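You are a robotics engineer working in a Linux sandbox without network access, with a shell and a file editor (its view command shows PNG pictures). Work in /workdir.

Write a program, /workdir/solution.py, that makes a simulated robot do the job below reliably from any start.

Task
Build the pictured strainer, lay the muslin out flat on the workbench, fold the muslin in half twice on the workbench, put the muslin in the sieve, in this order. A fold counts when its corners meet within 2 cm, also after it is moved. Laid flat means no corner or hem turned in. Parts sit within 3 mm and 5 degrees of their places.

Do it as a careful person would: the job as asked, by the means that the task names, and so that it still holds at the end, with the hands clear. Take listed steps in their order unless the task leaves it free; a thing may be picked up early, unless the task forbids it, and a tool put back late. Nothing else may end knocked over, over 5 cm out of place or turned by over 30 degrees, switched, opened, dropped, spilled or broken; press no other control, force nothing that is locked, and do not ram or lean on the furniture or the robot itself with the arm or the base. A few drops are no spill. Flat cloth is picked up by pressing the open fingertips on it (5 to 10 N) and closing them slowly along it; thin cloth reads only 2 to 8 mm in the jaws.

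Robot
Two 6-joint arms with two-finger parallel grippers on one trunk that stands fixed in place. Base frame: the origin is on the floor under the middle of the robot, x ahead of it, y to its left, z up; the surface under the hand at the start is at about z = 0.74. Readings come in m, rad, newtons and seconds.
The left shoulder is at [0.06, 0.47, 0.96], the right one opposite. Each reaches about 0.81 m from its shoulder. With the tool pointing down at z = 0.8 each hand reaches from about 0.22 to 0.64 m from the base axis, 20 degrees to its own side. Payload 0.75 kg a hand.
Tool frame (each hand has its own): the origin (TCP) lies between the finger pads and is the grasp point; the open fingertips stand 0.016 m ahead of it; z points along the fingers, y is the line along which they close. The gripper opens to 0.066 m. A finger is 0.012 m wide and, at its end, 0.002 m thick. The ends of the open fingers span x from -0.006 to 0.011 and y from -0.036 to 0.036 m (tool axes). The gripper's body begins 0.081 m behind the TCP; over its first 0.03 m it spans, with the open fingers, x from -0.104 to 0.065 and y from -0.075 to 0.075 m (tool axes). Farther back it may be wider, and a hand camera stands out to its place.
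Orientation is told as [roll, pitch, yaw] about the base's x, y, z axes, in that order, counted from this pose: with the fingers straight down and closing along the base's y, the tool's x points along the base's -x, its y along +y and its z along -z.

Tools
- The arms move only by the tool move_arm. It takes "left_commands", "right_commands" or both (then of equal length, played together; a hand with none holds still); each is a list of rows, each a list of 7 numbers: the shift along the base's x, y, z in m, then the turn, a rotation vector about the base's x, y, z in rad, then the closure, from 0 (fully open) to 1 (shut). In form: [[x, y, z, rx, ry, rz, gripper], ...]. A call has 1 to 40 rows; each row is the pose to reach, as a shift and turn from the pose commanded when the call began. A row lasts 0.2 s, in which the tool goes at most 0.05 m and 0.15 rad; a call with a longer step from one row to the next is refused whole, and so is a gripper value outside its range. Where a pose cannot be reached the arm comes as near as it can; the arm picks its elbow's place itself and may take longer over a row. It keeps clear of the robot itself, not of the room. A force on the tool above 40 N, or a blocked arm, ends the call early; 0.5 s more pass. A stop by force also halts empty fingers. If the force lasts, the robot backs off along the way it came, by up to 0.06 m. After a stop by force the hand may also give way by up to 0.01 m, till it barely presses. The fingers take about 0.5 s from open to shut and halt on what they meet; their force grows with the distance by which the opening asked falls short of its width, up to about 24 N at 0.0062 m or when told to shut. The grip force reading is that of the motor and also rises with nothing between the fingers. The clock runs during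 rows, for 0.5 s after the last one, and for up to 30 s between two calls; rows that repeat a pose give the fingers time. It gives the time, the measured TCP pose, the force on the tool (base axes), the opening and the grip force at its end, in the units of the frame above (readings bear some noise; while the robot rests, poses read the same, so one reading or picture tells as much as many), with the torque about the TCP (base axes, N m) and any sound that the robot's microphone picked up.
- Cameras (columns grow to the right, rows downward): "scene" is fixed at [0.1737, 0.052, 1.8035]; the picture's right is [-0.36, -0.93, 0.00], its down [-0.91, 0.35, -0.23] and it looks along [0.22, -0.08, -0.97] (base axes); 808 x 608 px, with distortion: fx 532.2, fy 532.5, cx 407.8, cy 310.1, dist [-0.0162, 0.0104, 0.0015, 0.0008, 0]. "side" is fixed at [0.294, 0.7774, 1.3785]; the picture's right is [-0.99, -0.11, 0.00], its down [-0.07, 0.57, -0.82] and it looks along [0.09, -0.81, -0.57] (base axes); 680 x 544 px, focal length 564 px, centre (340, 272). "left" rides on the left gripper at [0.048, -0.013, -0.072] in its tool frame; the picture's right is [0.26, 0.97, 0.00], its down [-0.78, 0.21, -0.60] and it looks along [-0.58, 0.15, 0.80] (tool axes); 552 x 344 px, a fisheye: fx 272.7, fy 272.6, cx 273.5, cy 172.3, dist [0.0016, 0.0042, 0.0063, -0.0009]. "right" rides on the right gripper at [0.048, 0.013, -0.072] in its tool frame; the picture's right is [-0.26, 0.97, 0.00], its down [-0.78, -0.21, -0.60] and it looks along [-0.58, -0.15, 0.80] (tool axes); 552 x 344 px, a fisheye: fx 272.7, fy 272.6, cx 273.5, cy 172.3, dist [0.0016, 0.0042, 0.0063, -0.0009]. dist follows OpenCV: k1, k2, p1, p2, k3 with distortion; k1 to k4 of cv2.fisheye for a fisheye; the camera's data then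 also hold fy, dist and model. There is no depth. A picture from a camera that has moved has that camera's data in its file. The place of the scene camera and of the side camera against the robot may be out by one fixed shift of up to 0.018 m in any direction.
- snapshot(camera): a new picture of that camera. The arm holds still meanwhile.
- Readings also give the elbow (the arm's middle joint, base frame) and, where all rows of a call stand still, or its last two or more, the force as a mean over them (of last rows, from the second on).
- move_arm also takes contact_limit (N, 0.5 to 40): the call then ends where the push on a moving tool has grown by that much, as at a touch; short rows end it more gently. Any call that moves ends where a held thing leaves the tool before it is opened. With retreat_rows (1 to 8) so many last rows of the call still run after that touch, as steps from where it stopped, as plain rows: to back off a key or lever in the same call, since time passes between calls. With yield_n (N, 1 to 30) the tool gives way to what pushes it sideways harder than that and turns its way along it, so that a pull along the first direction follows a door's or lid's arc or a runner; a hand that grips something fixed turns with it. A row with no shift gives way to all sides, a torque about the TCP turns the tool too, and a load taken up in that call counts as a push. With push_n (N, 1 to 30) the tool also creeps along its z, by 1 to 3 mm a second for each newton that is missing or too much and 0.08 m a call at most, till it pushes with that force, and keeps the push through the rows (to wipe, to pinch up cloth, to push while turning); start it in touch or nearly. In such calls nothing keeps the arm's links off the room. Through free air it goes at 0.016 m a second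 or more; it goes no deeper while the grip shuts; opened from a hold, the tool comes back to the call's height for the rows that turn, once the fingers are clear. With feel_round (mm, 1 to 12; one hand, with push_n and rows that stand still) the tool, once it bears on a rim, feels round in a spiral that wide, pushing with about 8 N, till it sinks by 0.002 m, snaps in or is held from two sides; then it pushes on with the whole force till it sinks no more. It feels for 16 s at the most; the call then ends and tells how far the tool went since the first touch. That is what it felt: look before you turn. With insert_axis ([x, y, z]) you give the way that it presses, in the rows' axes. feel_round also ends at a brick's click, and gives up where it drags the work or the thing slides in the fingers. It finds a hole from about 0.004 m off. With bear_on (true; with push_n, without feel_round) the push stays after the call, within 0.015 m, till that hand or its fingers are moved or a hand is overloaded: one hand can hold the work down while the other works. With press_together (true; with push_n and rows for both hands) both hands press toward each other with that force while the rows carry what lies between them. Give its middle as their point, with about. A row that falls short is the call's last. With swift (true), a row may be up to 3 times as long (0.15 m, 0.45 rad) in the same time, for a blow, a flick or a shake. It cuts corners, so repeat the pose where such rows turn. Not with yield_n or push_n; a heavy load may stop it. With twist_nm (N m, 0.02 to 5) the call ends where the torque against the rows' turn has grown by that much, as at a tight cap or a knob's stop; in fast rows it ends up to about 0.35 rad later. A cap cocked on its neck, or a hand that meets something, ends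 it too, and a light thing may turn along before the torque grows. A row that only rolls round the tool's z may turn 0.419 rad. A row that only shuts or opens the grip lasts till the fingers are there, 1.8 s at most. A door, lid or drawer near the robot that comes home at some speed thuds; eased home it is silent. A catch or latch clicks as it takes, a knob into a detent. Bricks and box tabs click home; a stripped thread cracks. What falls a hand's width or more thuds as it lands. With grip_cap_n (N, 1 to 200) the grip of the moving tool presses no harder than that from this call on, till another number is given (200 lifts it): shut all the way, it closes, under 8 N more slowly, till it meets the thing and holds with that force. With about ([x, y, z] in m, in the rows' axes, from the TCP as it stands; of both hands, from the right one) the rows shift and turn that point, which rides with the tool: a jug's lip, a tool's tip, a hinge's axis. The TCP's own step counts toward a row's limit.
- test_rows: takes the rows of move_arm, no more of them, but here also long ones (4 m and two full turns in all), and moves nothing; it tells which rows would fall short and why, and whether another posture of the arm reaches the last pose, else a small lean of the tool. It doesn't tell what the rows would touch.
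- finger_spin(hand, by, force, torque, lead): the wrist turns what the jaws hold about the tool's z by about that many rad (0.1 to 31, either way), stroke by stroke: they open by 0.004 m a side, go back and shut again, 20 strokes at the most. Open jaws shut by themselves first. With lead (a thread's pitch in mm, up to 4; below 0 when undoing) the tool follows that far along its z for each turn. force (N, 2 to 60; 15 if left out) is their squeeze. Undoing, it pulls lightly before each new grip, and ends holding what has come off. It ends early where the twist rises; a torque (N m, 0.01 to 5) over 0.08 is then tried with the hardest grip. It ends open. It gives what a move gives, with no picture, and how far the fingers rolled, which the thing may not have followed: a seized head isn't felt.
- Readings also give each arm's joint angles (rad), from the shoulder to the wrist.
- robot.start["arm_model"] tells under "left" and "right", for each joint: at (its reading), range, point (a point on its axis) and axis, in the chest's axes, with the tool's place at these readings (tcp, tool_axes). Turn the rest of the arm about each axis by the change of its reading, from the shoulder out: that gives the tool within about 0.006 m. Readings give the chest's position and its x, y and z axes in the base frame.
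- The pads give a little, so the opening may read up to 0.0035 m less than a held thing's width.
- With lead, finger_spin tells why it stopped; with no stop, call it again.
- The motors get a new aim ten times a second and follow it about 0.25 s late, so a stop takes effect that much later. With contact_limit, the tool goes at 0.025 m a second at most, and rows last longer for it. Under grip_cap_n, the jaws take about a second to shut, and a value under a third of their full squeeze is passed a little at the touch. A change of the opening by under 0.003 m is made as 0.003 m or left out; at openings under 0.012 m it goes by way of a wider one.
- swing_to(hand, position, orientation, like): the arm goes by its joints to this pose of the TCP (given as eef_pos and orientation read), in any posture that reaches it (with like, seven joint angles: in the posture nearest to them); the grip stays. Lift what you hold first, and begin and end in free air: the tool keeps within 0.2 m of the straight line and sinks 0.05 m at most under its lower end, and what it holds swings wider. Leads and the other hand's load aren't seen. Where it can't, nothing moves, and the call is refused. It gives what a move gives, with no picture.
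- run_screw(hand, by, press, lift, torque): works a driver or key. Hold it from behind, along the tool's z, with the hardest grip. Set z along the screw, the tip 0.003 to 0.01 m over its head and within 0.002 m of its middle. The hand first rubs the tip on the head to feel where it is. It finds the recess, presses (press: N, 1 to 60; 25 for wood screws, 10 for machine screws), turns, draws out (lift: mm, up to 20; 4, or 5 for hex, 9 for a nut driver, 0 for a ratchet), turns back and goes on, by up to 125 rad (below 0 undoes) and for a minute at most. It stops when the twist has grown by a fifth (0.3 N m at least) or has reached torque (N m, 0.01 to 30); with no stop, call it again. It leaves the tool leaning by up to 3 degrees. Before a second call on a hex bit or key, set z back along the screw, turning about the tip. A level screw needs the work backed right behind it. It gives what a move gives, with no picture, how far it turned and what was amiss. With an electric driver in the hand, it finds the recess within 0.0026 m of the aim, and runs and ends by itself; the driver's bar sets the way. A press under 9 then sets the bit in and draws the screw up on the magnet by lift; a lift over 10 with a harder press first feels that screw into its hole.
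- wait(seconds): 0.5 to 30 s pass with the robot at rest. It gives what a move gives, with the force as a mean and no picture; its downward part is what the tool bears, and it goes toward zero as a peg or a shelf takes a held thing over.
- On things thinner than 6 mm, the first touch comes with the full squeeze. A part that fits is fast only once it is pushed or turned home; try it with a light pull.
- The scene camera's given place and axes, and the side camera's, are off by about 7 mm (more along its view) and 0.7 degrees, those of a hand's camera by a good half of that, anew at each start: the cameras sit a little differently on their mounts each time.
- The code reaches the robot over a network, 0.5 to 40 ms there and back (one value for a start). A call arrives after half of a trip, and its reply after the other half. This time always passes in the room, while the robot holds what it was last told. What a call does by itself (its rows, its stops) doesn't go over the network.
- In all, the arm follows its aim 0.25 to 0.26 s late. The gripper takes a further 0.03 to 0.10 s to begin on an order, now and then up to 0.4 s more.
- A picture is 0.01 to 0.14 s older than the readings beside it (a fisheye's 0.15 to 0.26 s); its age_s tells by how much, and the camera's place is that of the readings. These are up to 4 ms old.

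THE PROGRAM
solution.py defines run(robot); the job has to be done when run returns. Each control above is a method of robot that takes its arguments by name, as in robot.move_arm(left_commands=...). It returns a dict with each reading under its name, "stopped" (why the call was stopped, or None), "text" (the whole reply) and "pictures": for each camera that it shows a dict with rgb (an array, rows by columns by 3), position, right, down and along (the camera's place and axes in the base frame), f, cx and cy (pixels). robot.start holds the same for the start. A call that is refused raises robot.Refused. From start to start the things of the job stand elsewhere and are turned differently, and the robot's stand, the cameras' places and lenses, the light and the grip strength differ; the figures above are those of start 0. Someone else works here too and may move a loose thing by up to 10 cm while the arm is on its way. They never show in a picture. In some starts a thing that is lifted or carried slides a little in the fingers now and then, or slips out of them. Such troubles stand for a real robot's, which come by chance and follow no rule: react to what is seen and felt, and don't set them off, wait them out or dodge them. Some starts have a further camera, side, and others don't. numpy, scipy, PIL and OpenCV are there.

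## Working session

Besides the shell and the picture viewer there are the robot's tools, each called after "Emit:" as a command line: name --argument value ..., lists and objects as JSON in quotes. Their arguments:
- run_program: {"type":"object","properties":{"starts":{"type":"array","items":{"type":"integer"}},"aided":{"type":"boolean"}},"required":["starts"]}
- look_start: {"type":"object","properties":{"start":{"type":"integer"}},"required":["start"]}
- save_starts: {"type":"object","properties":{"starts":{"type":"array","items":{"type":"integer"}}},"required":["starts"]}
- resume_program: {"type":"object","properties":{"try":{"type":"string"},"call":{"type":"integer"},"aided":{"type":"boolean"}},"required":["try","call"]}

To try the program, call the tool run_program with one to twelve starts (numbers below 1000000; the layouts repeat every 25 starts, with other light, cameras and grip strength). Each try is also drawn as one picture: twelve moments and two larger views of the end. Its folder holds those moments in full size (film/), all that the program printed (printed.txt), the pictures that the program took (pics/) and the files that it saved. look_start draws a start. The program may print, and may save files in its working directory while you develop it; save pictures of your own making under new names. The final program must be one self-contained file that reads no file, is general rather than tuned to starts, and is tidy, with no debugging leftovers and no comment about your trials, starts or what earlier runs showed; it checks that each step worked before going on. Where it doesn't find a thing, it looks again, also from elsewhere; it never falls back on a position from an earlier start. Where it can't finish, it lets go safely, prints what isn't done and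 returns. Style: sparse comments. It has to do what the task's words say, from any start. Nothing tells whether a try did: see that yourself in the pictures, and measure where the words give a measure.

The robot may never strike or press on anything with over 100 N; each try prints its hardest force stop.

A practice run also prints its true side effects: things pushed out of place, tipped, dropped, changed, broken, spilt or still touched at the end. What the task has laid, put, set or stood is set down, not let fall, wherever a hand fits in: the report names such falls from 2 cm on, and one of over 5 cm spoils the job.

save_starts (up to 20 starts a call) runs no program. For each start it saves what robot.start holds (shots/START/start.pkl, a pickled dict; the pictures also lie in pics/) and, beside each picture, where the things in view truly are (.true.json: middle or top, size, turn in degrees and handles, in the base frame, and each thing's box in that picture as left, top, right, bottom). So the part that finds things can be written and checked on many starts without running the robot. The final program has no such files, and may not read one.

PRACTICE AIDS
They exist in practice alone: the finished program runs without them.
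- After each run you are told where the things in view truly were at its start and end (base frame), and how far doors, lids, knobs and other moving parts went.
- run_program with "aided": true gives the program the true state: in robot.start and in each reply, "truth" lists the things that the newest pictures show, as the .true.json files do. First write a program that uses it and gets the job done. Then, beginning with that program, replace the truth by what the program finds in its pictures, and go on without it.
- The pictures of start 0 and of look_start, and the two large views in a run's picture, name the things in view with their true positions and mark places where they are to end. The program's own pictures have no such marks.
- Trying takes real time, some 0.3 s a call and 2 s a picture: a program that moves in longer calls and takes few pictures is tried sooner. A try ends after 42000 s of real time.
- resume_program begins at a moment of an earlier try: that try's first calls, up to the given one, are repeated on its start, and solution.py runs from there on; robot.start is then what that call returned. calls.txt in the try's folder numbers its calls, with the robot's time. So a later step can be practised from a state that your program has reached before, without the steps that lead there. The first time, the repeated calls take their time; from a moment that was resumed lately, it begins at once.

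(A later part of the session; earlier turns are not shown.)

```bash
cd /workdir && sed -n 1,380p src/fold.py
```

```text
class Pinch:
    """Where the fingertips press, counted from the hem inward; how much lower the outer one stands; the force;
    the inner one's share of the closing; and the least opening that tells of a good hold."""

    def __init__(self, outer, inner, lower, force=7.0, share=0.0, least=0.00115):
        self.inner, self.gap, self.rock = inner, inner - outer, -lower / (inner - outer)
        self.force, self.share, self.least = force, share, least


AT_HEM = [Pinch(-0.006, 0.024, 0.0006), Pinch(-0.007, 0.028, 0.0013), Pinch(-0.009, 0.038, 0.002)]
TOP_LAYER = [Pinch(0.01, depth, 0.0, 7.0, 0.5) for depth in (0.038, 0.044, 0.054)]
BOTH_LAYERS = [Pinch(-0.004, depth, 0.0003, 12.0, least=0.0017) for depth in (0.034, 0.042)]
GYRATION = 0.146
WIPES = [Pinch(depth - 0.064, depth, -0.004, 5.0) for depth in (0.108, 0.08, 0.058)]


class Grip:
    """How a hand pinched the cloth: where, its lean, and its closing line's skew to the normal of the held edge."""

    def __init__(self, arm, T, p, e, normal):
        (yaw, tilt), bearing = yaw_and_tilt(T), arm.bearing(p)
        self.p, self.e, self.normal = p, e, normal
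        self.skew = wrap(heading(e) - heading(normal))
        self.yaw, self.lean, self.rock = bearing + wrap(yaw - bearing) - self.skew, tilt @ toward(yaw), tilt @ toward(yaw + np.pi / 2)

    def face(self, normal):
        self.yaw, self.normal = self.yaw + wrap(heading(normal) - heading(self.normal)), normal

    def attitude(self, way=None):
        """Yaw and tilt that leave the cloth untwisted while it hangs, or while it runs from the fingers along a way."""
        if way is None:
            return self.yaw, self.lean * toward(self.yaw) + np.clip(self.skew, -1.2, 1.2) * turned(self.normal, np.pi / 2)
        skew = self.skew * np.sign(way @ self.normal)
        self.e = turned(way, np.clip(skew, -0.5, 0.5))
        return self.yaw + skew, turned(np.array([self.lean, self.rock]), self.yaw + skew)


class Scoop:
    """A hand slanting along the bench's edge, so that its lower finger can dip beside it and pass under a jutting corner.

    The wrist may be nearly straight in this stance, so its joints are held still."""
    BITE, DROOP, STACK, ASKEW = 0.026, 0.009, 0.015, 0.35
    FINGER = np.array([[x * (0.0065 + 0.42 * back), y * (0.002 + 0.28 * back), -back] for x in (-1, 1) for y in (0, 1) for back in np.arange(0, 0.06, 0.002)])

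    def __init__(self, arm, place, ahead, yaw, slant, roll):
        R = spin(2, yaw) @ spin(1, roll) @ rot([-slant, 0, 0]) @ DOWN
        self.arm, self.R, self.dip = arm, spin(2, heading(ahead)) @ R, min(-GAPE * R[2, 1] - self.STACK, self.DROOP - self.BITE * R[2, 2])
        finger, bite = self.FINGER @ R.T, (self.DROOP - self.dip) / R[2, 2]
        self.out, self.under = finger[finger[:, 2] < self.dip, 0].max() + 0.002, 0.012 + self.dip * R[1, 2] / R[2, 2]
        self.jut = 0.032 + 0.6 * max(self.out - 0.015, 0)
        self.q = arm.ik(self.placed(self.R, place - self.out * ahead, -self.dip))
        self.cost = 0.3 * self.out + 0.6 * max(self.out - 0.015, 0) - bite + 0.01 * (roll + abs(yaw - 0.6) - slant)
        self.angles = np.round([yaw, slant, roll], 2)

    @staticmethod
    def placed(R, xy, height, opening=GAPE):
        return frame(R, at(xy, BENCH + height) - R @ [0, opening / 2, TIP])

    def pose(self, xy, height, opening=GAPE, eased=0.0):
        """The hand's pose with its lower fingertip at a place; as eased goes to 1 the wrist goes over into a well bent posture."""
        q = self.q.copy()
        roll, pitch = np.interp(eased, [0, 0.3, 1], [q[3], q[3], 0]), np.interp(eased, [0, 0.3, 1], [q[4], max(q[4], 0.25), 0.5])
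        q[3:] = roll, pitch, q[3] + q[5] - roll
        for _ in range(10):
            q[:3] = (q + self.arm.ik(self.placed(self.arm.fk(q)[:3, :3], xy, height, opening)))[:3] / 2
        return self.arm.fk(q)

    def way_out(self, start, end, opening=GAPE):
        return [self.pose(p[:2], p[2], opening, t) for p, t in zip(np.linspace(start, end, 11), np.linspace(0, 1, 11))]


class Bench:
    """The free part of the bench: finds the muslin on it, and pinches, leads, drags and smooths it."""
    NEAR, FAR, EDGE, END = -0.232, 0.17, -0.12, -0.55
    BRINK = -0.241

    def __init__(self, job):
        self.job, self.rig = job, job.rig
        self.left, self.right = job.rig.arms
        self.bench = job.board @ inv(BOARD_FROM_STAND)
        self.ahead, self.leftward = self.bench[:2, 0], self.bench[:2, 1]
        self.plan = Plan(self.bench[:2, 3] + [-0.34, -0.66], self.bench[:2, 3] + [0.28, -0.02], 0.001)
        u, w = self.local(self.plan.grid()).transpose(2, 0, 1)
        self.zone = (u > self.NEAR) & (u < self.FAR) & (w < self.EDGE) & (w > self.END)
        self.hands = Hands(self.rig, self.obstacles())
        self.home, self.grips = self.choose_home(), {}

    def world(self, uw):
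        return apply(self.bench, at(uw, 0.0))[..., :2]

    def local(self, xy):
        return apply(inv(self.bench), at(xy, 0.0))[..., :2]

    def strainer(self):
        tall = SEAT - BOARD + SIEVE_TALL
        points = [square(SIEVE, z, STEP, n=16).points for z in (tall, tall - 0.024, tall - 0.048, 0.02)]
        points += [[[a * 0.1, b * 0.1, z] for a, b in CORNERS for z in np.arange(0.03, 0.11, 0.015)]]
        return apply(self.job.stand, np.vstack(points))

    def obstacles(self):
        around = [np.linspace([self.NEAR, self.END, 0.045], [self.FAR, self.END, 0.045], 30), np.linspace([-0.18, -0.06, 0.012], [-0.18, 0.18, 0.012], 16)]
        around += [np.linspace([self.FAR + 0.02 + 0.3 * z, self.END, z], [self.FAR + 0.02 + 0.3 * z, 0.1, z], 40) for z in (0.05, 0.12, 0.19, 0.26)]
        return np.vstack([self.strainer(), apply(self.bench, np.vstack(around))])

    def choose_home(self):
        """Where the muslin's near left corner is to lie, so that both hands get to their places and the scene camera sees all of it."""
        u, w = np.meshgrid(np.arange(self.NEAR + 0.016, -0.16, 0.004), np.arange(self.END + SIDE + 0.04, self.EDGE - 0.02, 0.004))
        A = self.world(np.stack([u, w], -1).reshape(-1, 2))
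        needs = (self.left, 0, 0.68), (self.left, SIDE * self.ahead, 0.775), (self.right, SIDE * self.ahead, 0.69)
        spare = np.min([reach - norm(A + d - arm.shoulder[:2]) for arm, d, reach in needs], 0)
        eye, top = self.rig.scene_pose[:3, 3], self.strainer()
        shadow = self.local(eye + (top - eye) * (BENCH - eye[2]) / (top - eye)[:, 2:])[:, 1].min()
        return A[np.argmax(np.minimum(spare, 0) - 0.1 * norm(A - self.world([-0.19, -0.18])) - np.maximum(0.25 - A[:, 0], 0)
                           - 0.3 * np.clip(w.ravel() + 0.015 - shadow, 0, 0.03))]

    def follow_strainer(self):
        sieve, seen = find_sieve(self.rig.look(None, 'strainer'), SEAT)
        print('strainer', round(seen, 2), mm(self.local(sieve[:2, 3])), round(np.degrees(flat(sieve)[2] - flat(self.bench)[2])))
        if seen > 0.4:
            self.job.stand = level(flat(sieve), BOARD)
            self.hands.obstacles = self.obstacles()

    def make_room(self):
        """Pushes the strainer a little back on its board, by the socket of its near right leg, if the left hand has to lean past it."""
        arm, stand = self.right, self.job.stand
        way = unit(stand[:3, 0] + stand[:3, 1])
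        length = min((0.048 - self.local(stand[:2, 3])[0]) / (way[:2] @ self.ahead), 0.1)
        if length > 0.015 and norm(self.home + 0.15 * self.ahead - self.left.shoulder[:2]) > 0.685:
            socket = apply(stand, [-SOCKET, -SOCKET, 0.02]) - 0.0135 * way
            path = [arm.hold(socket + d * way + z * UP, lean=lean) for d, z, lean in ((-0.06, 0.22, 0.3), (-0.04, 0.12, 0.97), (-0.02, 0.03, 0.97), (-0.012, 0, 0.97))]
            self.rig.go(arm, *path, grip=1 - 0.02 / GAPE)
            self.rig.go(arm, arm.hold(socket + length * way, lean=0.97), step=0.006, gain=0)
            self.rig.go(arm, *path[::-1], self.job.rest(arm))
            self.follow_strainer()
            self.home = self.choose_home()

    def silhouette(self, view, height):
        clear = creamy(view) * (1 - cover(view, self.strainer()))
        mask = largest((self.plan.draw(view, BENCH + height, clear) > 0.5) & self.zone)
        bare = self.plan.draw(view, BENCH + height, green(view))
        return Patch(self.plan, mask, np.maximum(bare, ~self.zone)) if mask is not None and mask.sum() > 2000 else None

    def see(self, tag='', height=0.003):
        """The muslin from the scene camera, or from the right hand's if something hides a part of it."""
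        patch = self.silhouette(self.rig.look(None, tag), height)
        if patch is None or np.sum(~patch.free) > 30:
            middle = self.home + SIDE / 2 * (self.ahead - self.leftward)
            self.rig.go(self.right, peer(self.right, at(middle - 0.1 * toward(self.right.bearing(middle)), BENCH + 0.47), at(middle, BENCH)), step=0.048, grip=0.0)
            patch = self.silhouette(self.rig.look(self.right, 'overview'), height) or patch
        if patch is None:
            raise Failure('the muslin is not on the free part of the bench')
        return patch

    def close_up(self, arm, xy, tag='above'):
        view, plan = self.rig.look(arm, tag), Plan(xy - 0.06, xy + 0.06, 0.0005)
        cloth, bare = (plan.draw(view, BENCH + 0.002, layer * (1 - fingers(view))) for layer in (creamy(view), green(view)))
        mask = largest((cloth > 0.5) & (self.local(plan.grid())[..., 0] > self.BRINK + 0.004))
        return Patch(plan, mask, bare) if mask is not None and mask.sum() > 400 else None

    @staticmethod
    def cleared(view, places):
        """Whether no cloth is left on a grid of places."""
        pixels = view.project(at(places, BENCH + 0.002))
        print('  left behind', round(sample(creamy(view), pixels).mean(), 2), round(sample(green(view), pixels).mean(), 2))
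        return sample(creamy(view) - green(view), pixels).mean() < 0.1

    def wish(self, arm, xy, height, yaw=None, lean=0.25, **options):
        """Fingertips over a place, leaning a little away from the other hand."""
        yaw = arm.bearing(xy) if yaw is None else yaw
        return Wish(at(xy, BENCH + height), yaw, lean * np.cos(yaw - self.facing(arm, xy)) * toward(yaw), **options)

    def facing(self, arm, xy):
        return heading(toward(arm.bearing(xy)) - 0.5 * arm.side * self.leftward)

    def visit(self, poses, height=0.07, **options):
        """Takes empty hands to poses, over the top of whatever is in the way."""
        routes = {}
        for arm, T in poses.items():
            a, b = arm.tip, tip_of(T)
            path = self.local(a + np.linspace(0, 1, 20)[:, None] * (b - a))
            z = BENCH + (0.22 if np.any((path[:, 1] > -0.15) & (path[:, 0] > -0.2)) else height) * (norm((b - a)[:2]) > 0.06)
            routes[arm] = [at(a, max(a[2], z)), at(b, max(b[2], z))], T
        return self.hands.travel(routes, 0.048, **options)

    def withdraw(self, *arms):
        spots = {self.left: self.world([-0.25, 0.11]), self.right: self.world([-0.15, -0.58])}
        poses = self.hands.stances({arm: self.wish(arm, spots[arm], 0.25) for arm in arms or self.rig.arms})
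        self.visit(poses, 0.1, grip=0.2)
        for arm, T in poses.items():
            if not arm.synced:
                self.rig.swing(arm, T)

    def aim(self, T, corner, depth):
        """T shifted to where the inner finger is to press near a corner, and the closing line into the cloth."""
        e = T[:2, 1] * np.sign(T[:2, 1] @ corner.inward + 1e-9)
        return shifted(T, at(corner.p + depth * unit(corner.inward + e) - tip_of(T)[:2], 0.0)), at(e, 0.0)

    def grasps(self, corners, how):
        def work(T, corner):
            T, e = self.aim(T, corner, depth)
            return [shifted(rocked(T, e, how.rock), -d * e) for d in (how.gap / 2, how.share * how.gap)]

        wishes, depth = {}, how.inner
        for arm, c in corners.items():
            turn = np.clip(c.slant, -0.7, 0.7)
            p, facing = c.p + 0.7 * depth * turned(c.inward, turn / 2), self.facing(arm, c.p)
            yaw = facing + wrap(heading(c.inward) + turn - np.pi / 2 - facing, np.pi)
            wishes[arm] = self.wish(arm, p, 0, yaw, 0.0, level=True, turns=(-1.05 - turn, 1.05 - turn), flip=True, work=lambda T, c=c: work(T, c))
        return {arm: self.aim(T, corners[arm], depth) for arm, T in self.hands.stances(wishes, True).items()}

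    def can_pinch(self, corners, how=AT_HEM[0]):
        try:
            return bool(self.grasps(corners, how))
        except Failure:
            return False

    def stroke(self, grasps, how, gaps, lift):
        """Presses the fingertips down while they shut or open through these gaps, one of them staying where it is."""
        gaps = np.r_[[gaps[0]] * 2, gaps, [gaps[-1]] * 3]
        poses = {arm: [shifted(rocked(T, e, how.rock), (g / 2 + how.share * (how.gap - g)) * (how.rock * UP - e)) for g in gaps] for arm, (T, e) in grasps.items()}
        self.rig.move({arm: [shifted(way[0], z * UP) for z in (0.02, 0.005)] for arm, way in poses.items()}, 0.02, grip=1 - gaps[0] / GAPE)
        push = np.r_[0, 0.5, np.ones(len(gaps) - 3), 0.3][:, None] * -how.force * UP
        self.rig.play(poses, {arm: 1 - gaps / GAPE for arm in poses}, {arm: push for arm in poses}, dogged=True)
        self.rig.move({arm: [shifted(way[-1], lift * UP)] for arm, way in poses.items()}, 0.014, dogged=True, gain=0)

    def pinch(self, corners, how, box):
        """Finds each corner again from close by and pinches it; gives the corners as found."""
        grasps, found = self.grasps(corners, how), {}
        self.visit({arm: shifted(T, 0.03 * UP - 0.02 * at(T[:2, 2], 0.0) - 0.7 * how.inner * e) for arm, (T, e) in grasps.items()}, grip=0.2)
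        for arm, corner in corners.items():
            near = self.close_up(arm, corner.p + 0.02 * corner.inward)
            found[arm] = near.confirm(corner, 0.012 if corner.turn == np.pi / 2 else 0.006) if near else corner
            T, e = grasps[arm] = self.aim(grasps[arm][0], found[arm], how.inner)
            offset = near.align(box, 0.012)[0] - box[0] if near and box is not None else 0
            self.grips[arm] = Grip(arm, T, tip_of(T)[:2] - offset, e[:2], turned(corner.inward, corner.slant))
        self.stroke(grasps, how, np.linspace(how.gap, 0, 7), 0.016)
        dev_pinch(self, grasps, how)
        return found

    @staticmethod
    def holds(arm, least=0.0006):
        return arm.grip == 1 and arm.width > least

    def take(self, corners, ways, box=None):
        for how in ways:
            if self.can_pinch(corners, how):
                corners = {arm: c for arm, c in self.pinch(corners, how, box).items() if not self.holds(arm, how.least)}
                if not corners:
                    return
                self.release(*corners)
        raise Slip

    def release(self, *arms):
        """Opens the hands away from the cloth, so that its tips fall outward."""
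        plans = {}
        for arm in arms:
            outward, slant = at(unit(arm.pose[:2, 1]), 0.0) * -np.sign(arm.pose[:2, 1] @ self.grips[arm].e), abs(arm.pose[2, 1])
            track = np.array([(4, 0), (8, 0), (8, 0), (12, 10), (15, 40)]) + slant * np.array([(0, 5), (0, 10), (15, 12), (20, 0), (20, 0)])
            plans[arm] = [shifted(arm.pose, d * outward + z * UP) for d, z in track / 1000]
        self.rig.play(plans, {arm: [1 - 0.024 / GAPE] * 5 for arm in arms}, gain=0, dogged=True)

    def slide(self, places, gap=0.064, turn=0.0):
        """Presses the right hand's fingertips on the cloth and slides it over the bench through some places, turning evenly on the way."""
        arm, start = self.right, places[0]
        steps = np.vstack([start] + [np.linspace(a, b, int(norm(b - a) / 0.013) + 2) for a, b in zip(places, places[1:])] + [places[-1]] * 2)
        moves = np.diff(steps, axis=0, prepend=[start])
        turns = turn * np.cumsum(norm(moves)) / (norm(moves).sum() + 1e-6)

        def way(T):
            return [level([*p, a]) @ level([*-start, 0]) @ T for p, a in zip(steps, turns)]

        T = self.hands.stances({arm: self.wish(arm, start, 0.001, heading(self.ahead) + 0.3 - turn, 0.0, level=True, turns=(-0.6, 1.2), work=lambda T: way(T)[::-2])})[arm]
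        self.visit({arm: shifted(T, 0.04 * UP)}, grip=1 - gap / GAPE)
        self.rig.go(arm, shifted(T, 0.002 * UP), step=0.015)
        self.rig.play({arm: way(T)}, forces={arm: [-2 * UP, *at(150 * moves[1:-1], -5.0), -UP]}, dogged=True)
        if turn:
            self.rig.play({arm: [shifted(way(T)[-1], at(np.clip(places[-1] - arm.tip[:2], -0.01, 0.01), 0.0))] * 2}, forces={arm: [-4 * UP, -UP]}, dogged=True)
        print('  slide', len(places), mm(self.local(places[-1]) - self.local(start)), round(np.degrees(turn)), 'miss', mm(self.local(arm.tip[:2]) - self.local(places[-1])))
        self.rig.go(arm, shifted(way(T)[-1], 0.04 * UP), step=0.015, dogged=True, gain=0)

    def lead(self, tracks, way=None, step=0.035, **options):
        """Leads hands that hold cloth through places over the bench; at the end the cloth hangs, or runs along a way."""
        ends = self.hands.stances({arm: Wish(track[-1] + BENCH * UP, *self.grips[arm].attitude(way)) for arm, track in tracks.items()})
        paths = self.hands.route({arm: ([p + BENCH * UP for p in track[:-1]], ends[arm]) for arm, track in tracks.items()})
        strainer = self.strainer()
        room = min(gap_to(between(A, B, t), strainer) for arm, path in paths.items() for A, B in zip([arm.pose, *path], path) for t in (0.33, 0.67, 1))
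        if room < 0:
            print('  ROOM', mm(room))
        if room < -0.008 or self.rig.move(paths, step, **options)['stopped'] or not all(map(self.holds, tracks)):
            raise Slip

    def draw(self, starts, along, track, way=None, step=0.03):
        """Leads hands from their starts through steps along a direction and up."""
        self.lead({arm: [p + at(d * along, h) for d, h in track] for arm, p in starts.items()}, way, step)

    def hoist(self, places):
        """Lifts the held cloth to hang from some places, and lets it come to rest."""
        self.lead({arm: [at(arm.tip, max(arm.tip[2] - BENCH, 0.03)), at(0.6 * arm.tip + 0.4 * p, 0.7 * p[2]), p] for arm, p in places.items()}, rest=4)

    def put_down(self):
        """Draws whatever still hangs from a hand out over the bench toward home, and lets go."""
        arms, diagonal = [arm for arm in self.rig.arms if self.holds(arm)], unit(self.ahead - self.leftward)
        if any(arm.tip[2] > BENCH + 0.045 for arm in arms):
            arm, other = arms[-1], self.rig.other(arms[-1])
            self.rig.jaws({other: 0.04})
            self.withdraw(other)
            track = [arm.tip + 0.05 * UP] + [at(self.home + d * diagonal, BENCH + h) for d, h in ((0.24, 0.37), (0.24, 0.3), (0.04, 0.04))]
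            self.hands.travel({arm: (track, self.hands.stances({arm: self.wish(arm, self.home + 0.022 * diagonal, 0.015)})[arm])}, 0.035)
            arms = [arm]
        if arms:
            self.release(*arms)
        self.withdraw()


class Folder(Bench):
    def pair(self, first, second, hand):
        """Corners for the left and the right hand; hand is 1 if the cloth lies to the left of the edge between them."""
        return {self.left: first.slanted(hand * np.pi / 4), self.right: second.slanted(-hand * np.pi / 4)}

    def take_edge(self, corners, box=None, ways=AT_HEM):
        self.take(corners, ways, box)
        for grip in self.grips.values():
            grip.face(np.sign(corners[self.left].slant) * self.ahead)

    def stretch(self):
        """Draws the hanging cloth taut, moving the right hand out until it trails its command; gives the span to keep."""
        arm, start = self.right, self.right.pose
        room = min(self.local(arm.tip)[1] - self.END - 0.03, 0.36 - norm(self.left.tip - arm.tip))
        for d in np.arange(0.02, room, 0.02):
            self.rig.go(arm, shifted(start, at(-d * self.leftward, 0.0)), step=0.014, gain=0)
            lag = d + (arm.pose - start)[:2, 3] @ self.leftward
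            DEV.setdefault('lags', []).append(int(mm(lag)))
            if not all(map(self.holds, self.rig.arms)):
                raise Slip
            if lag > 0.006:
                break
        print('  stretch', DEV.pop('lags', ''), mm(norm(self.left.tip - arm.tip)))
        return norm(self.left.tip - arm.tip) - 0.004

    def lay(self):
        """Hangs the cloth from both hands and draws it out over the bench toward the robot."""
        first, length = at(self.home + 0.02 * self.ahead - 0.012 * self.leftward, 0.0), SIDE - 0.018
        far = max([length] + [d for d in length + np.arange(0, 0.07, 0.005) if norm(first[:2] + d * self.ahead - self.left.shoulder[:2]) < 0.8
                              and self.local(first)[0] + d < self.FAR - 0.03])
        top, across = first + at(far * self.ahead, length + 0.025), at(-self.leftward, 0.0)
        self.hoist({self.left: top, self.right: top + np.clip(norm(self.left.tip - self.right.tip), 0.19, 0.21) * across})
        span, short = self.stretch(), at(self.left.tip - top, 0.0)
        dev_hang(self)
        track = first + np.array([short + at((far - 0.01) * self.ahead, length), at(0.025 * self.ahead, 0.024), 0.012 * UP])
        self.lead({self.left: track, self.right: track + span * across}, self.ahead, 0.03)

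    def drape(self, places):
        """Draws the lower half of the cloth up over the bench's edge; from these places it would hang down to home."""
        out = self.NEAR - 0.024 - self.local(self.home)[0]
        self.hoist({arm: p + at(out * self.ahead, 0.025) for arm, p in places.items()})
        track = [(out, -0.06), (0.05, -0.075), (0.11, -0.09), (SIDE / 2 + 0.012, -0.095), (SIDE / 2 + 0.004, 0.01 - SIDE / 2)]
        self.draw(places, self.ahead, track, None, 0.025)

    def spread(self, hand, ways):
        """Lays a heap out by two corners. Whichever corner hung lowest lies furthest away afterwards, and is next to the one at home."""
        print('  spread', hand)
        for attempt in range(4):
            patch = self.see('heap', 0.01)
            corners = patch.corners()
            first = max(corners, key=lambda c: c.p @ (0.5 * self.leftward - 0.85 * self.ahead) + 0.012 * c.turn)
            seconds = sorted(corners, key=lambda c: c.p @ (self.leftward if hand > 0 else -self.ahead) - 0.004 * c.turn)
            if not hand:
                self.take({self.right: seconds[0]}, ways)
                self.rig.go(self.right, shifted(self.right.pose, 0.06 * UP))
                break
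            for second in seconds[:3 if attempt > 1 and norm(first.p - self.home) < 0.035 else 1]:
                if self.can_pinch(self.pair(first, second, hand), ways[0]):
                    self.take_edge(self.pair(first, second, hand), None, ways)
                    return self.lay()
            shift = self.home - first.p + 0.02 * first.inward
            shift -= max(self.local(patch.rim + shift)[:, 1].max() + 0.004 - self.EDGE, 0) * self.leftward
            if not attempt and norm(shift) > 0.03:
                start = patch.middle + (0.1 * patch.area / SIDE ** 2 - 0.01) * unit(shift)
```

```bash
cd /workdir && sed -n 380,750p src/fold.py
```

```text
                start = patch.middle + (0.1 * patch.area / SIDE ** 2 - 0.01) * unit(shift)
                self.slide([start, start + shift], 0.045)
            else:
                self.slide([first.p + 0.022 * first.inward, self.home + 0.012 * (self.ahead - self.leftward)], 0.013)
            self.withdraw(self.right)

    def shove(self, middle, area, shift, turn, lead):
        """Slides and turns the cloth, pressing so far beside its middle that it follows as one piece; gives where points go."""
        def moved(p, t=1.0):
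            return middle + t * turned(shift, (t - 1) * turn / 2) + turned(p - middle, t * turn)

        aside = GYRATION * area * turn / (norm(shift) + 1e-6)
        start = middle + turned(np.array([lead, -aside]), heading(shift) - turn / 2)
        self.slide([moved(start, t) for t in np.linspace(0, 1, 2 + int(abs(turn) / 0.2))], np.clip(np.sqrt(area) - 2 * abs(aside) - 0.05, 0.02, 0.064), turn + 1e-6)
        return moved

    @property
    def berth(self):
        return self.home + max(self.NEAR + 0.024 - self.local(self.home)[0], 0.004) * self.ahead

    def way_home(self, patch, box, anchor):
        """The shift of the cloth's middle and the turn that square it up, with a point of it at home."""
        turn = wrap(heading(self.ahead - self.leftward) - heading(box[2] - box[0]))
        goal = self.berth - max(self.local(self.berth + turned(patch.rim - anchor, turn))[:, 1].max() + 0.008 - self.EDGE, 0) * self.leftward
        return goal + turned(patch.middle - anchor, turn) - patch.middle, turn

    def bring_home(self, patch, box):
        """Slides and turns the cloth till the box's first corner is at home; gives its new silhouette and box."""
        for _ in range(7):
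            shift, turn = self.way_home(patch, box, patch.tips(box)[0].p)
            if norm(shift) < 0.01 and abs(turn) < 0.06:
                break
            step = turn / np.ceil(abs(turn) / 0.9 + 1e-6)
            least = GYRATION * np.sqrt(patch.area) * abs(step) / 0.37
            shifts = max(norm(shift) * (step == turn), least) * toward(heading(shift) + np.arange(24) * np.pi / 12).T
            u, w = self.local(patch.middle + shifts[:, None] + turned(patch.rim[::5] - patch.middle, step)).T
            crowding = np.maximum([w - self.EDGE, self.END - w, u - self.FAR, self.BRINK - 0.085 - u], 0).max((0, 1))
            self.shove(patch.middle, patch.area, shifts[np.argmin(norm(shifts - shift) + 4 * crowding)], step, 0.06 - 0.03 * abs(step))
            self.withdraw(self.right)
            patch = self.see('moved')
            box = patch.square(turned(unit(box[0] - box[2]), step))
            print('  moved', round(patch.area / SIDE ** 2, 2), mm(self.local(box[0]) - self.local(self.home)), round(np.degrees(self.way_home(patch, box, box[0])[1])))
        return patch, box

    def iron(self, patch, box, depth):
        """Lets so much of the cloth hang over the bench's edge and draws it home by its far hem; that undoes tucks and pleats."""
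        normal = unit((box[2:] - box[:2]).mean(0))
        hem, (shift, turn) = patch.tip(box[2:].mean(0), -normal).p, self.way_home(patch, box, box[0])
        length = np.percentile((hem - patch.rim) @ normal, 85)
        end = patch.middle + shift + turned(hem - 0.035 * normal - patch.middle, turn)
        first = shift + (self.BRINK + min(SIDE - 0.045, max(length - 0.025, SIDE - 0.075)) - 0.035 - self.local(end)[0]) * self.ahead
        start = hem - 0.035 * normal
        if norm(first) > 0.015:
            start = self.shove(patch.middle, patch.area, first, np.clip(turn, *np.array([-7, 7]) * norm(first)), 0.03)(start)
        out = min(self.BRINK + max(length - depth, 0.085) - 0.035, self.local(start)[0])
        self.slide([start, *self.world([[u, self.local(end)[1]] for u in (out, out, self.local(self.berth)[0] + SIDE - 0.035)])])

    def edge_from_home(self, patch, box, hand):
        """The corners at the ends of the near or of the left side, if the hands can pinch them."""
        tips = patch.tips(box)
        corners = self.pair(tips[0], tips[hand], hand)
        return corners if self.local(np.array([tips[0].p, tips[hand].p]))[:, 0].min() > self.NEAR + 0.004 and self.can_pinch(corners) else None

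    def flatten(self, first=(1, AT_HEM)):
        """Works on the muslin until it lies flat; gives its near corners and its box."""
        spreads = itertools.chain([first], itertools.cycle([(-1, TOP_LAYER), (-1, TOP_LAYER), (0, TOP_LAYER), (1, AT_HEM)]))
        tried, last, limit = set(), np.inf, 0.011
        for _ in range(60):
            patch = self.see('state')
            box, share = patch.square(self.leftward - self.ahead), patch.area / SIDE ** 2
            faults = np.maximum(patch.flaws(box) - 0.005, [patch.bluntness(tip) for tip in patch.tips(box)])
            dev_state(self, patch, box, faults)
            near, smooth = faults[:2].max(), share > 0.9 and faults.max() < limit
            corners = smooth and self.edge_from_home(patch, box, 1)
            if corners:
                return corners, box
            if 0.02 < near < last - 0.008:
                tried &= {'turn'}
            last, limit = near, min(limit + 0.001 * (faults.max() < 0.025), 0.018)
            with contextlib.suppress(Slip):
                if smooth and 'home' not in tried:
                    tried.add('home')
                    self.bring_home(patch, box)
                elif share > 0.8 and np.sum(self.local(patch.rim)[:, 0] < self.NEAR + 0.002) > 25:
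                    print('  pull')
                    self.shove(patch.middle, patch.area, 0.05 * self.ahead, 0.0, 0.07)
                elif share > 0.58 and near > 0.009 and 'iron' not in tried:
                    tried.add('iron')
                    print('  iron')
                    self.iron(patch, box, min(0.05 + 1.6 * near, 0.12))
                elif share < 0.64:
                    tried = set()
                    self.spread(*next(spreads))
                elif near > limit and 'wipe' not in tried:
                    tried.add('wipe')
                    for tip, fault in zip(patch.tips(box), faults[:2]):
                        if fault > limit:
                            print('  wipe')
                            self.wipe(tip, WIPES[1 + int(fault < 0.03):])
                elif share > 0.9 and max(faults.max(), limit) < 0.016:
                    limit = 0.016
                elif faults[2:].max() > limit and 'turn' not in tried:
                    tried = {'turn'}
                    print('  turn')
                    self.bring_home(patch, np.roll(box, 1 if faults[3] > faults[2] else -1, 0))
                else:
                    tried = set()
                    self.relay(patch, box, faults)
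            self.put_down()
        raise Failure('the muslin does not lie flat')

    def relay(self, patch, box, faults):
        """Lays the cloth out anew by its best side, which is first turned to be the near or the left one."""
        first, hand = min(itertools.product((0, 1, -1), (1, -1)), key=lambda way: faults[way[0]] + faults[sum(way)] + 0.012 * abs(way[0]))
        print('  relay', first, 'A' if hand > 0 else 'B')
        corners = not first and self.edge_from_home(patch, box, hand) or self.edge_from_home(*self.bring_home(patch, np.roll(box, -first, 0)), hand)
        if not corners:
            return self.spread(1, AT_HEM)
        self.take_edge(corners)
        self.lay()

    def lay_half(self, runs, width):
        """Drapes the cloth until its lower half lies square and smooth on the bench; gives the corners of that half."""
        goal = self.berth + np.array([[0, 0], [width, 0], [width, 0.1], [0, 0.1]]) @ [-self.leftward, self.ahead]
        heights = SIDE - np.array([0.022, 0.016])
        for k in range(5):
            self.drape({arm: at(self.home - runs[arm] * self.leftward, h) for arm, h in zip(self.rig.arms, heights)})
            patch = self.silhouette(self.rig.look(None, 'half'), 0.003)
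            if patch is None:
                raise Slip
            hem = patch.align(goal, 0.04, 0.04, (3, 0, 1))
            tips = [patch.confirm(Corner(p, unit(self.ahead - arm.side * self.leftward)), 0.03) for arm, p in zip(self.rig.arms, hem)]
            flaws = patch.flaws(hem + [[0], [0], [0.1], [0.1]] * unit(hem[3] - hem[0]), 0.07)[:2]
            leads = ([tip.p for tip in tips] - goal[:2]) @ self.ahead
            dev_half(self, tips, flaws, leads)
            if max(flaws.max(), np.ptp(leads), -leads.min(), self.local(tips[0].p)[1] - self.EDGE + 0.017) < 0.014 + 0.002 * k:
                break
            heights -= np.clip(0.6 * leads, -0.02, 0.02)
        return dict(zip(self.rig.arms, tips)), unit(hem[[1, 3]] - hem[0])

    def first_fold(self, corners, box):
        """Lifts the near edge, lays the lower half of the cloth down and sets the held corners on its corners."""
        self.take_edge(corners, box)
        runs, width = {arm: (grip.p - box[0]) @ unit(box[1] - box[0]) for arm, grip in self.grips.items()}, norm(box[1] - box[0])
        tips, axes = self.lay_half(runs, width)
        insets = {self.left: [runs[self.left] / 2 - 0.001, 0.019] @ axes, self.right: [(runs[self.right] - width) / 2 - 0.001, 0.015] @ axes}
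        for d, h, reach in (0.034, 0.036, 0.025), (0.012, 0.01, 0.02), (0, 0, 0):
            early = {self.left: 0.0, self.right: 0.005 * bool(d) * axes[1]}
            self.draw({arm: at(tip.p + insets[arm] - early[arm], 0.012) for arm, tip in tips.items()}, axes[1], [(d, h)], axes[1], 0.01 + 0.4 * d)
            for arm, tip in tips.items() if reach else ():
                near = self.close_up(arm, tip.p + 0.02 * tip.inward, 'land')
                tips[arm] = near.confirm(tip, reach) if near else tip
                print('  land', tips[arm] is not tip and mm((tips[arm].p - tip.p) @ self.bench[:2, :2]))
        dev_held(self)
        self.release(self.left, self.right)
        dev_tips(self, 'raw1')
        self.withdraw()

    def folded(self, width):
        """The cloth's silhouette and box, if it lies folded to this width."""
        patch = self.see('folded', 0.005)
        box = patch.quad(self.leftward - self.ahead)
        misfit = norm(np.roll(box, -1, 0) - box) - [width, SIDE / 2] * 2
        print('  folded', mm(misfit), mm(patch.flaws(box)), mm([patch.bluntness(tip) for tip in patch.tips(box)]))
        if np.abs(misfit).max() > 0.025:
            raise Slip
        return patch, box

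    def second_fold(self):
        """Lays the right end of the strip over on its left end."""
        arm = self.right
        for ways in (BOTH_LAYERS, BOTH_LAYERS[1:], BOTH_LAYERS[1:]):
            patch, box = self.folded(SIDE)
            along, normal = unit(box[1] - box[0]), turned(unit(box[2] - box[1]), np.pi / 2)
            self.take({arm: patch.tip(box[1] + var('aside', 0.066) * unit(box[2] - box[1]), normal)}, ways, box)
            p = self.grips[arm].p
            grip = self.grips[arm]
            tilt = var('tilt', 0.85) * np.sign(toward(grip.yaw + grip.skew + np.pi / 2) @ along)
            grip.rock += tilt
            for step in var('rise', [(0.02, 0.044), (0.08, 0.044)]):
                self.draw({arm: at(p, 0.0)}, -along, [step], along, 0.015)
                dev_wings(self, 'raised', along)
            grip.rock -= tilt
            self.draw({arm: at(p, 0.0)}, -along, [(0.135, 0.032)], along, 0.015)
            dev_wings(self, 'rolled', along)
            view = self.rig.look(None, 'half')
            if self.cleared(view, box[1] + np.mgrid[0.01:0.04:0.002, 0.005:0.08:0.002].T @ unit(box[[0, 2]] - box[1])):
                break
            self.draw({arm: at(p, 0.0)}, -along, [(0.1, 0.042), (0.05, 0.048), (0, 0.012)], along, 0.015)
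            self.put_down()
        else:
            raise Slip
        spot = ((box[1] - p) @ along + 0.006) * along + cross(along, p - box[1]) * unit(box[3] - box[0])
        seen, stub = self.silhouette(view, 0.003), box[[0, 0, 3, 3]] + [[0], [0.1], [0.1], [0]] * along
        stub = seen.align(stub, 0.025, 0.04, (2, 3, 0)) if seen else stub
        print('  stub', mm(self.local(stub[0]) - self.local(box[0])))
        for d, h in (0.04, 0.016), (0.012, 0.014), (0, 0.012), (0, 0):
            self.draw({arm: at(stub[0] + spot, 0.02)}, along, [(d, h)], along, 0.01 + 0.4 * d)
            near = h and self.close_up(arm, stub[0] + spot, 'land')
            stub = near.align(stub, 0.015) if near else stub
        dev_wings(self, 'held2', along)
        self.release(arm)
        dev_tips(self, 'raw2')
        self.smooth_packet(stub[[0, 0, 3, 3]] + [[0], [SIDE / 2], [SIDE / 2], [0]] * unit(stub[1] - stub[0]))

    def smooth_packet(self, box):
        """Strokes the upper half out to its two loose corners; one that is flipped back shows by its shadow."""
        for k in range(4):
            self.withdraw(self.right)
            view = self.rig.look(None, 'packet')
            patch = self.silhouette(view, 0.005)
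            box = patch.align(box, 0.02, 0.05) if patch else box
            along, away = axes = unit(box[[1, 3]] - box[0])
            places = box[0] + np.mgrid[0:SIDE / 2:0.001, 0:SIDE / 2:0.001].T @ axes
            light = ndimage.gaussian_filter(sample(np.float32(view.rgb).mean(-1), view.project(at(places, BENCH + 0.006))), 1.5)
            shade = (light < 0.92 * ndimage.grey_closing(light, 21))[:, 22:110]
            near, far = shade[16:60].sum() > 300, shade[70:122].sum() > 350
            print('  shade', shade[16:60].sum(), shade[70:122].sum(), '#', view.number)
            if k == 3 or (k and not near and not far):
                break
            if far:
                self.wipe(Corner(box[3], turned(-away, 0.55)), WIPES)
            if near or not k:
                self.wipe(Corner(box[0] + 0.008 * away, turned(along, 0.45)), WIPES)

    def wipe(self, corner, strokes):
        """Pins the cloth with one finger and strokes it toward a corner with the other."""
        for how in [how for how in strokes if self.can_pinch({self.right: corner}, how)]:
            grasps = self.grasps({self.right: corner}, how)
            self.visit({arm: shifted(T, 0.045 * UP) for arm, (T, e) in grasps.items()}, grip=0.8)
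            self.stroke(grasps, how, np.linspace(0.013, how.gap, 7), 0.045)

    def plan_scoop(self, w):
        """The best way to scoop under a hem that crosses the bench's edge at w."""
        arm, angles = self.left, np.mgrid[0.1:0.91:0.1, 0.52:0.95:0.07, 0:0.65:0.08].reshape(3, -1).T
        scoops = sorted((Scoop(arm, self.world([self.BRINK, w - 0.01]), self.ahead, *a) for a in angles), key=lambda scoop: scoop.cost)
        for spare, scoop in itertools.product((0.003, -0.002, -0.007), scoops):
            outer, inner = self.world([[self.BRINK - scoop.out - spare, w + d] for d in (0.016, -scoop.under)])
            poses = scoop.way_out(*self.lookout(w))[::-1]
            poses += [scoop.pose(outer, -scoop.dip), scoop.pose(inner, -scoop.dip), scoop.pose(inner - 0.01 * self.leftward, 0.006, 0)]
            body = np.vstack([apply(T, HAND_CORNERS[16:]) for T in poses[-3:]])
            if (body[:, 0].min() > 0.11 and np.all((body[:, 2] > BENCH + 0.011) | (self.local(body)[:, 0] < self.BRINK - 0.012))
                    and np.all(scoop.q - arm.errors > LOW + 0.05) and scoop.q[3] + scoop.q[5] < 0
                    and min(gap_to(T, self.hands.obstacles) for T in poses) > 0.002 and dev_count() and self.rig.allows(arm, poses)):
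                print('  stance', spare, scoop.angles, mm([scoop.out, scoop.dip, scoop.under]), scoop.q[3:].round(2), DEV.pop('count', 0))
                return scoop
        raise Failure('there is no room to pick the folded muslin up')

    def lookout(self, w):
        """Where the left hand sees the bench's edge at w from, and a place above that."""
        return at(self.world([self.BRINK - 0.006, w + 0.05]), 0.03), at(self.world([self.BRINK + 0.015, w + 0.03]), 0.1)

    def see_brink(self, w):
        """Where the left hand's camera has a hem that crosses the bench's edge near w."""
        view, (u, v) = self.rig.look(self.left, 'brink'), np.mgrid[0.002:0.008:0.0005, 0.03:-0.06:-0.0005]
        cloth = sample(np.float32(creamy(view)), view.project(at(self.world(np.stack([self.BRINK + u, w + v], -1)), BENCH + 0.001)))
        hem = np.argmax(np.cumsum(0.5 - cloth.mean(0)))
        print('  brink', mm(v[0, hem]), '#', view.number)
        return np.array([self.BRINK, w + v[0, hem]]) if 16 < hem < 110 else None

    def jut(self, box, goal):
        """Slides the packet till its loose corners jut over the bench's edge, pressing so far off its middle that they come to lead."""
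        for _ in range(4):
            turn = wrap(Scoop.ASKEW + heading(self.ahead - self.leftward) - heading(box[2] - box[0]))
            turn = np.clip(turn, *np.array([-8, 8]) * norm(goal - box[0]))
            moved = self.shove(box.mean(0), (SIDE / 2) ** 2, goal - turned(box[0] - box.mean(0), turn) - box.mean(0), turn, 0.015)
            self.withdraw(self.right)
            patch, box = self.silhouette(self.rig.look(None, 'jut'), 0.005), moved(box)
            for reach in (0.025, 0.01) if patch else ():
                box = patch.align(box, reach, 0.1, (1, 2, 3))
            dev_jut(self, box[0], goal, box)
            if np.all(np.abs(self.local(box[0]) - self.local(goal)) < [0.004, 0.01]):
                break
        return box

    def pick_up(self):
        w = min(self.local(self.home)[1], self.EDGE - 0.048)
        scoop = self.plan_scoop(w)
        for _ in range(3):
            patch, box = self.folded(SIDE / 2)
            box = self.jut(patch.align(box, 0.01, 0.1, (1, 2, 3)), self.world([self.BRINK - scoop.jut, w - scoop.jut * scoop.ASKEW]))
            way_out = scoop.way_out(*self.lookout(w))
            self.visit({self.left: way_out[-1]}, grip=0.0)
            self.rig.play({self.left: way_out[::-1]})
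            spot = self.see_brink(w)
            if spot is not None and self.scoop(scoop, spot, unit(box[2] - box[0])):
                return
            self.rig.play({self.left: way_out})
            self.withdraw(self.left)
            self.slide([box.mean(0) + d * self.ahead for d in (0.015, 0.085)])
            self.withdraw(self.right)
            dev_tips(self, 'back')
        raise Slip

    def scoop(self, scoop, spot, inward):
        """Takes the four loose corners by their faces, with one finger passing under them; lets go again unless it has them all."""
        arm, out, dip, under = self.left, scoop.out, scoop.dip, scoop.under
        track = [(out, -0.03, 0.015, GAPE)] + [(out, -0.012, h, GAPE) for h in (0.003, -0.012, -dip)]
        track += [(out - 0.005, d, -dip, GAPE) for d in np.linspace(-0.003, under, 3)]
        track += [(out - 0.005 * (1 - t), under + 0.01 * t, (dip + 0.009) * t - dip, GAPE - 0.034 * t) for t in np.linspace(0, 1, 6)]
        track += [(*track[-1][:3], gap) for gap in (0.026, 0.02, 0.013, 0.006, 0, 0, 0)]
        poses = [scoop.pose(self.world(spot - [u, d]), h, gap) for u, d, h, gap in track]
        self.rig.play({arm: poses[:7]}, gain=0, dogged=True)
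        dev_low(self, spot)
        self.rig.play({arm: poses[7:]}, {arm: [1 - row[3] / GAPE for row in track[7:]]}, gain=0, dogged=True)
        dev_scooped(self)
        self.grips[arm] = grip = Grip(arm, arm.pose, arm.tip[:2], -unit(arm.pose[:2, 1]), inward)
        lift = [scoop.pose(grip.p + t * t * 0.04 * inward, 0.009 + t * 0.041, 0.0) for t in (0.25, 0.5, 0.75, 1)]
        self.rig.play({arm: lift + lift[-1:]}, gain=0, dogged=True)
        if self.holds(arm) and self.cleared(self.rig.look(arm, 'lifted'), self.world(spot + np.mgrid[0.003:0.013:0.001, -0.035:-0.005:0.001].T)):
            self.rig.play({arm: scoop.way_out(at(grip.p + 0.04 * inward, 0.05), at(grip.p + 0.05 * inward, 0.13), 0.0)})
            return True
        self.rig.play({arm: lift[::-1] + poses[-1:]}, gain=0, dogged=True)
        self.rig.play({arm: [poses[k] for k in (12, 12, 11, 1, 0)]}, {arm: [0.3] * 5}, gain=0, dogged=True)
        return False

    def carry(self):
        """Lifts the packet by its loose corners and lays it in the sieve, with the hand slanting as it did when it took them."""
        arm, length, mesh = self.left, SIDE / np.sqrt(2) - 0.028, SEAT + MESH - BENCH
        way = unit(self.ahead - self.leftward)
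        way = max(unit(np.array(CORNERS) @ self.job.stand[:2, :2].T), key=lambda d: d @ way)
        self.draw({arm: at(arm.tip, 0.0)}, way, [(0.01, length), (0, mesh + length + 0.06)], None, 0.025)
        dev_tips(self, 'up')
        self.grips[arm].face(way)
        end = at(self.job.stand[:2, 3] - (length / 2 - 0.026) * way - 0.006 * turned(way, np.pi / 2) - 0.01 * self.leftward - 0.015 * self.ahead, mesh)
        self.draw({arm: end}, way, [(length + 0.012, length + 0.06), (length + 0.012, length + 0.02)])
        side(self.rig, 'hang')
        self.draw({arm: end}, way, [(length + 0.008, length), (length - 0.02, length - 0.012), (0.35 * length, 0.5 * length), (0.008, 0.035)], way, 0.02)
        e, down = at(-unit(arm.pose[:2, 1]), 0.0), end + (BENCH + 0.01) * UP - arm.tip
        T = shifted(rocked(arm.pose, e, np.arcsin(-arm.pose[2, 1]) - 0.6), down)
        self.rig.go(arm, T, step=0.012)
        self.rig.look(arm, 'laid')
        dev_tips(self, 'down')
        track = np.array([(0, 0), (0, 0), (10, 2), (22, 8), (32, 18), (36, 50)]) / 1000
        self.rig.play({arm: [shifted(T, h * UP - d * e - 0.01 * T[:3, 1]) for d, h in track]}, {arm: [1 - 0.02 / GAPE] * len(track)}, gain=0, dogged=True)

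    def in_sieve(self):
        """Whether the packet lies inside the sieve's rim, still folded."""
        view = self.rig.look(None, 'final')
        grid = np.mgrid[-0.13:0.13:0.001, -0.13:0.13:0.001].T
        mask = largest(sample(creamy(view), view.project(at(apply(self.job.stand, at(grid, 0.0)), SEAT + MESH + 0.01))) * (np.abs(grid).max(-1) < SIEVE) > 0.5)
        print('  in sieve', mask is not None and (round(mask.sum() * 4e-6 / SIDE ** 2, 2), np.sum(mask & (np.abs(grid).max(-1) > SIEVE - 0.002))))
        return mask is not None and 0.8 < mask.sum() * 4e-6 / SIDE ** 2 < 1.2 and np.sum(mask & (np.abs(grid).max(-1) > SIEVE - 0.002)) < 150

    def work(self):
        """Flattens, folds and stows the muslin, and begins again wherever it has come undone."""
        self.make_room()
        self.withdraw()
        first = 1, AT_HEM
        for _ in range(6):
            try:
                self.job.done = 1
                corners, box = self.flatten(first)
                self.job.done, first = 2, (1, TOP_LAYER)
                self.first_fold(corners, box)
                self.second_fold()
                dev_tips(self, 'fold2')
                self.job.done, first = 3, (0, TOP_LAYER)
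                self.pick_up()
                self.carry()
                self.withdraw()
                dev_tips(self, 'end')
                if self.in_sieve():
                    return
                raise Failure('the muslin does not lie folded in the sieve')
            except Slip as slip:
                failed(slip)
                self.put_down()
                self.follow_strainer()
        raise Failure('the muslin keeps coming undone')
```

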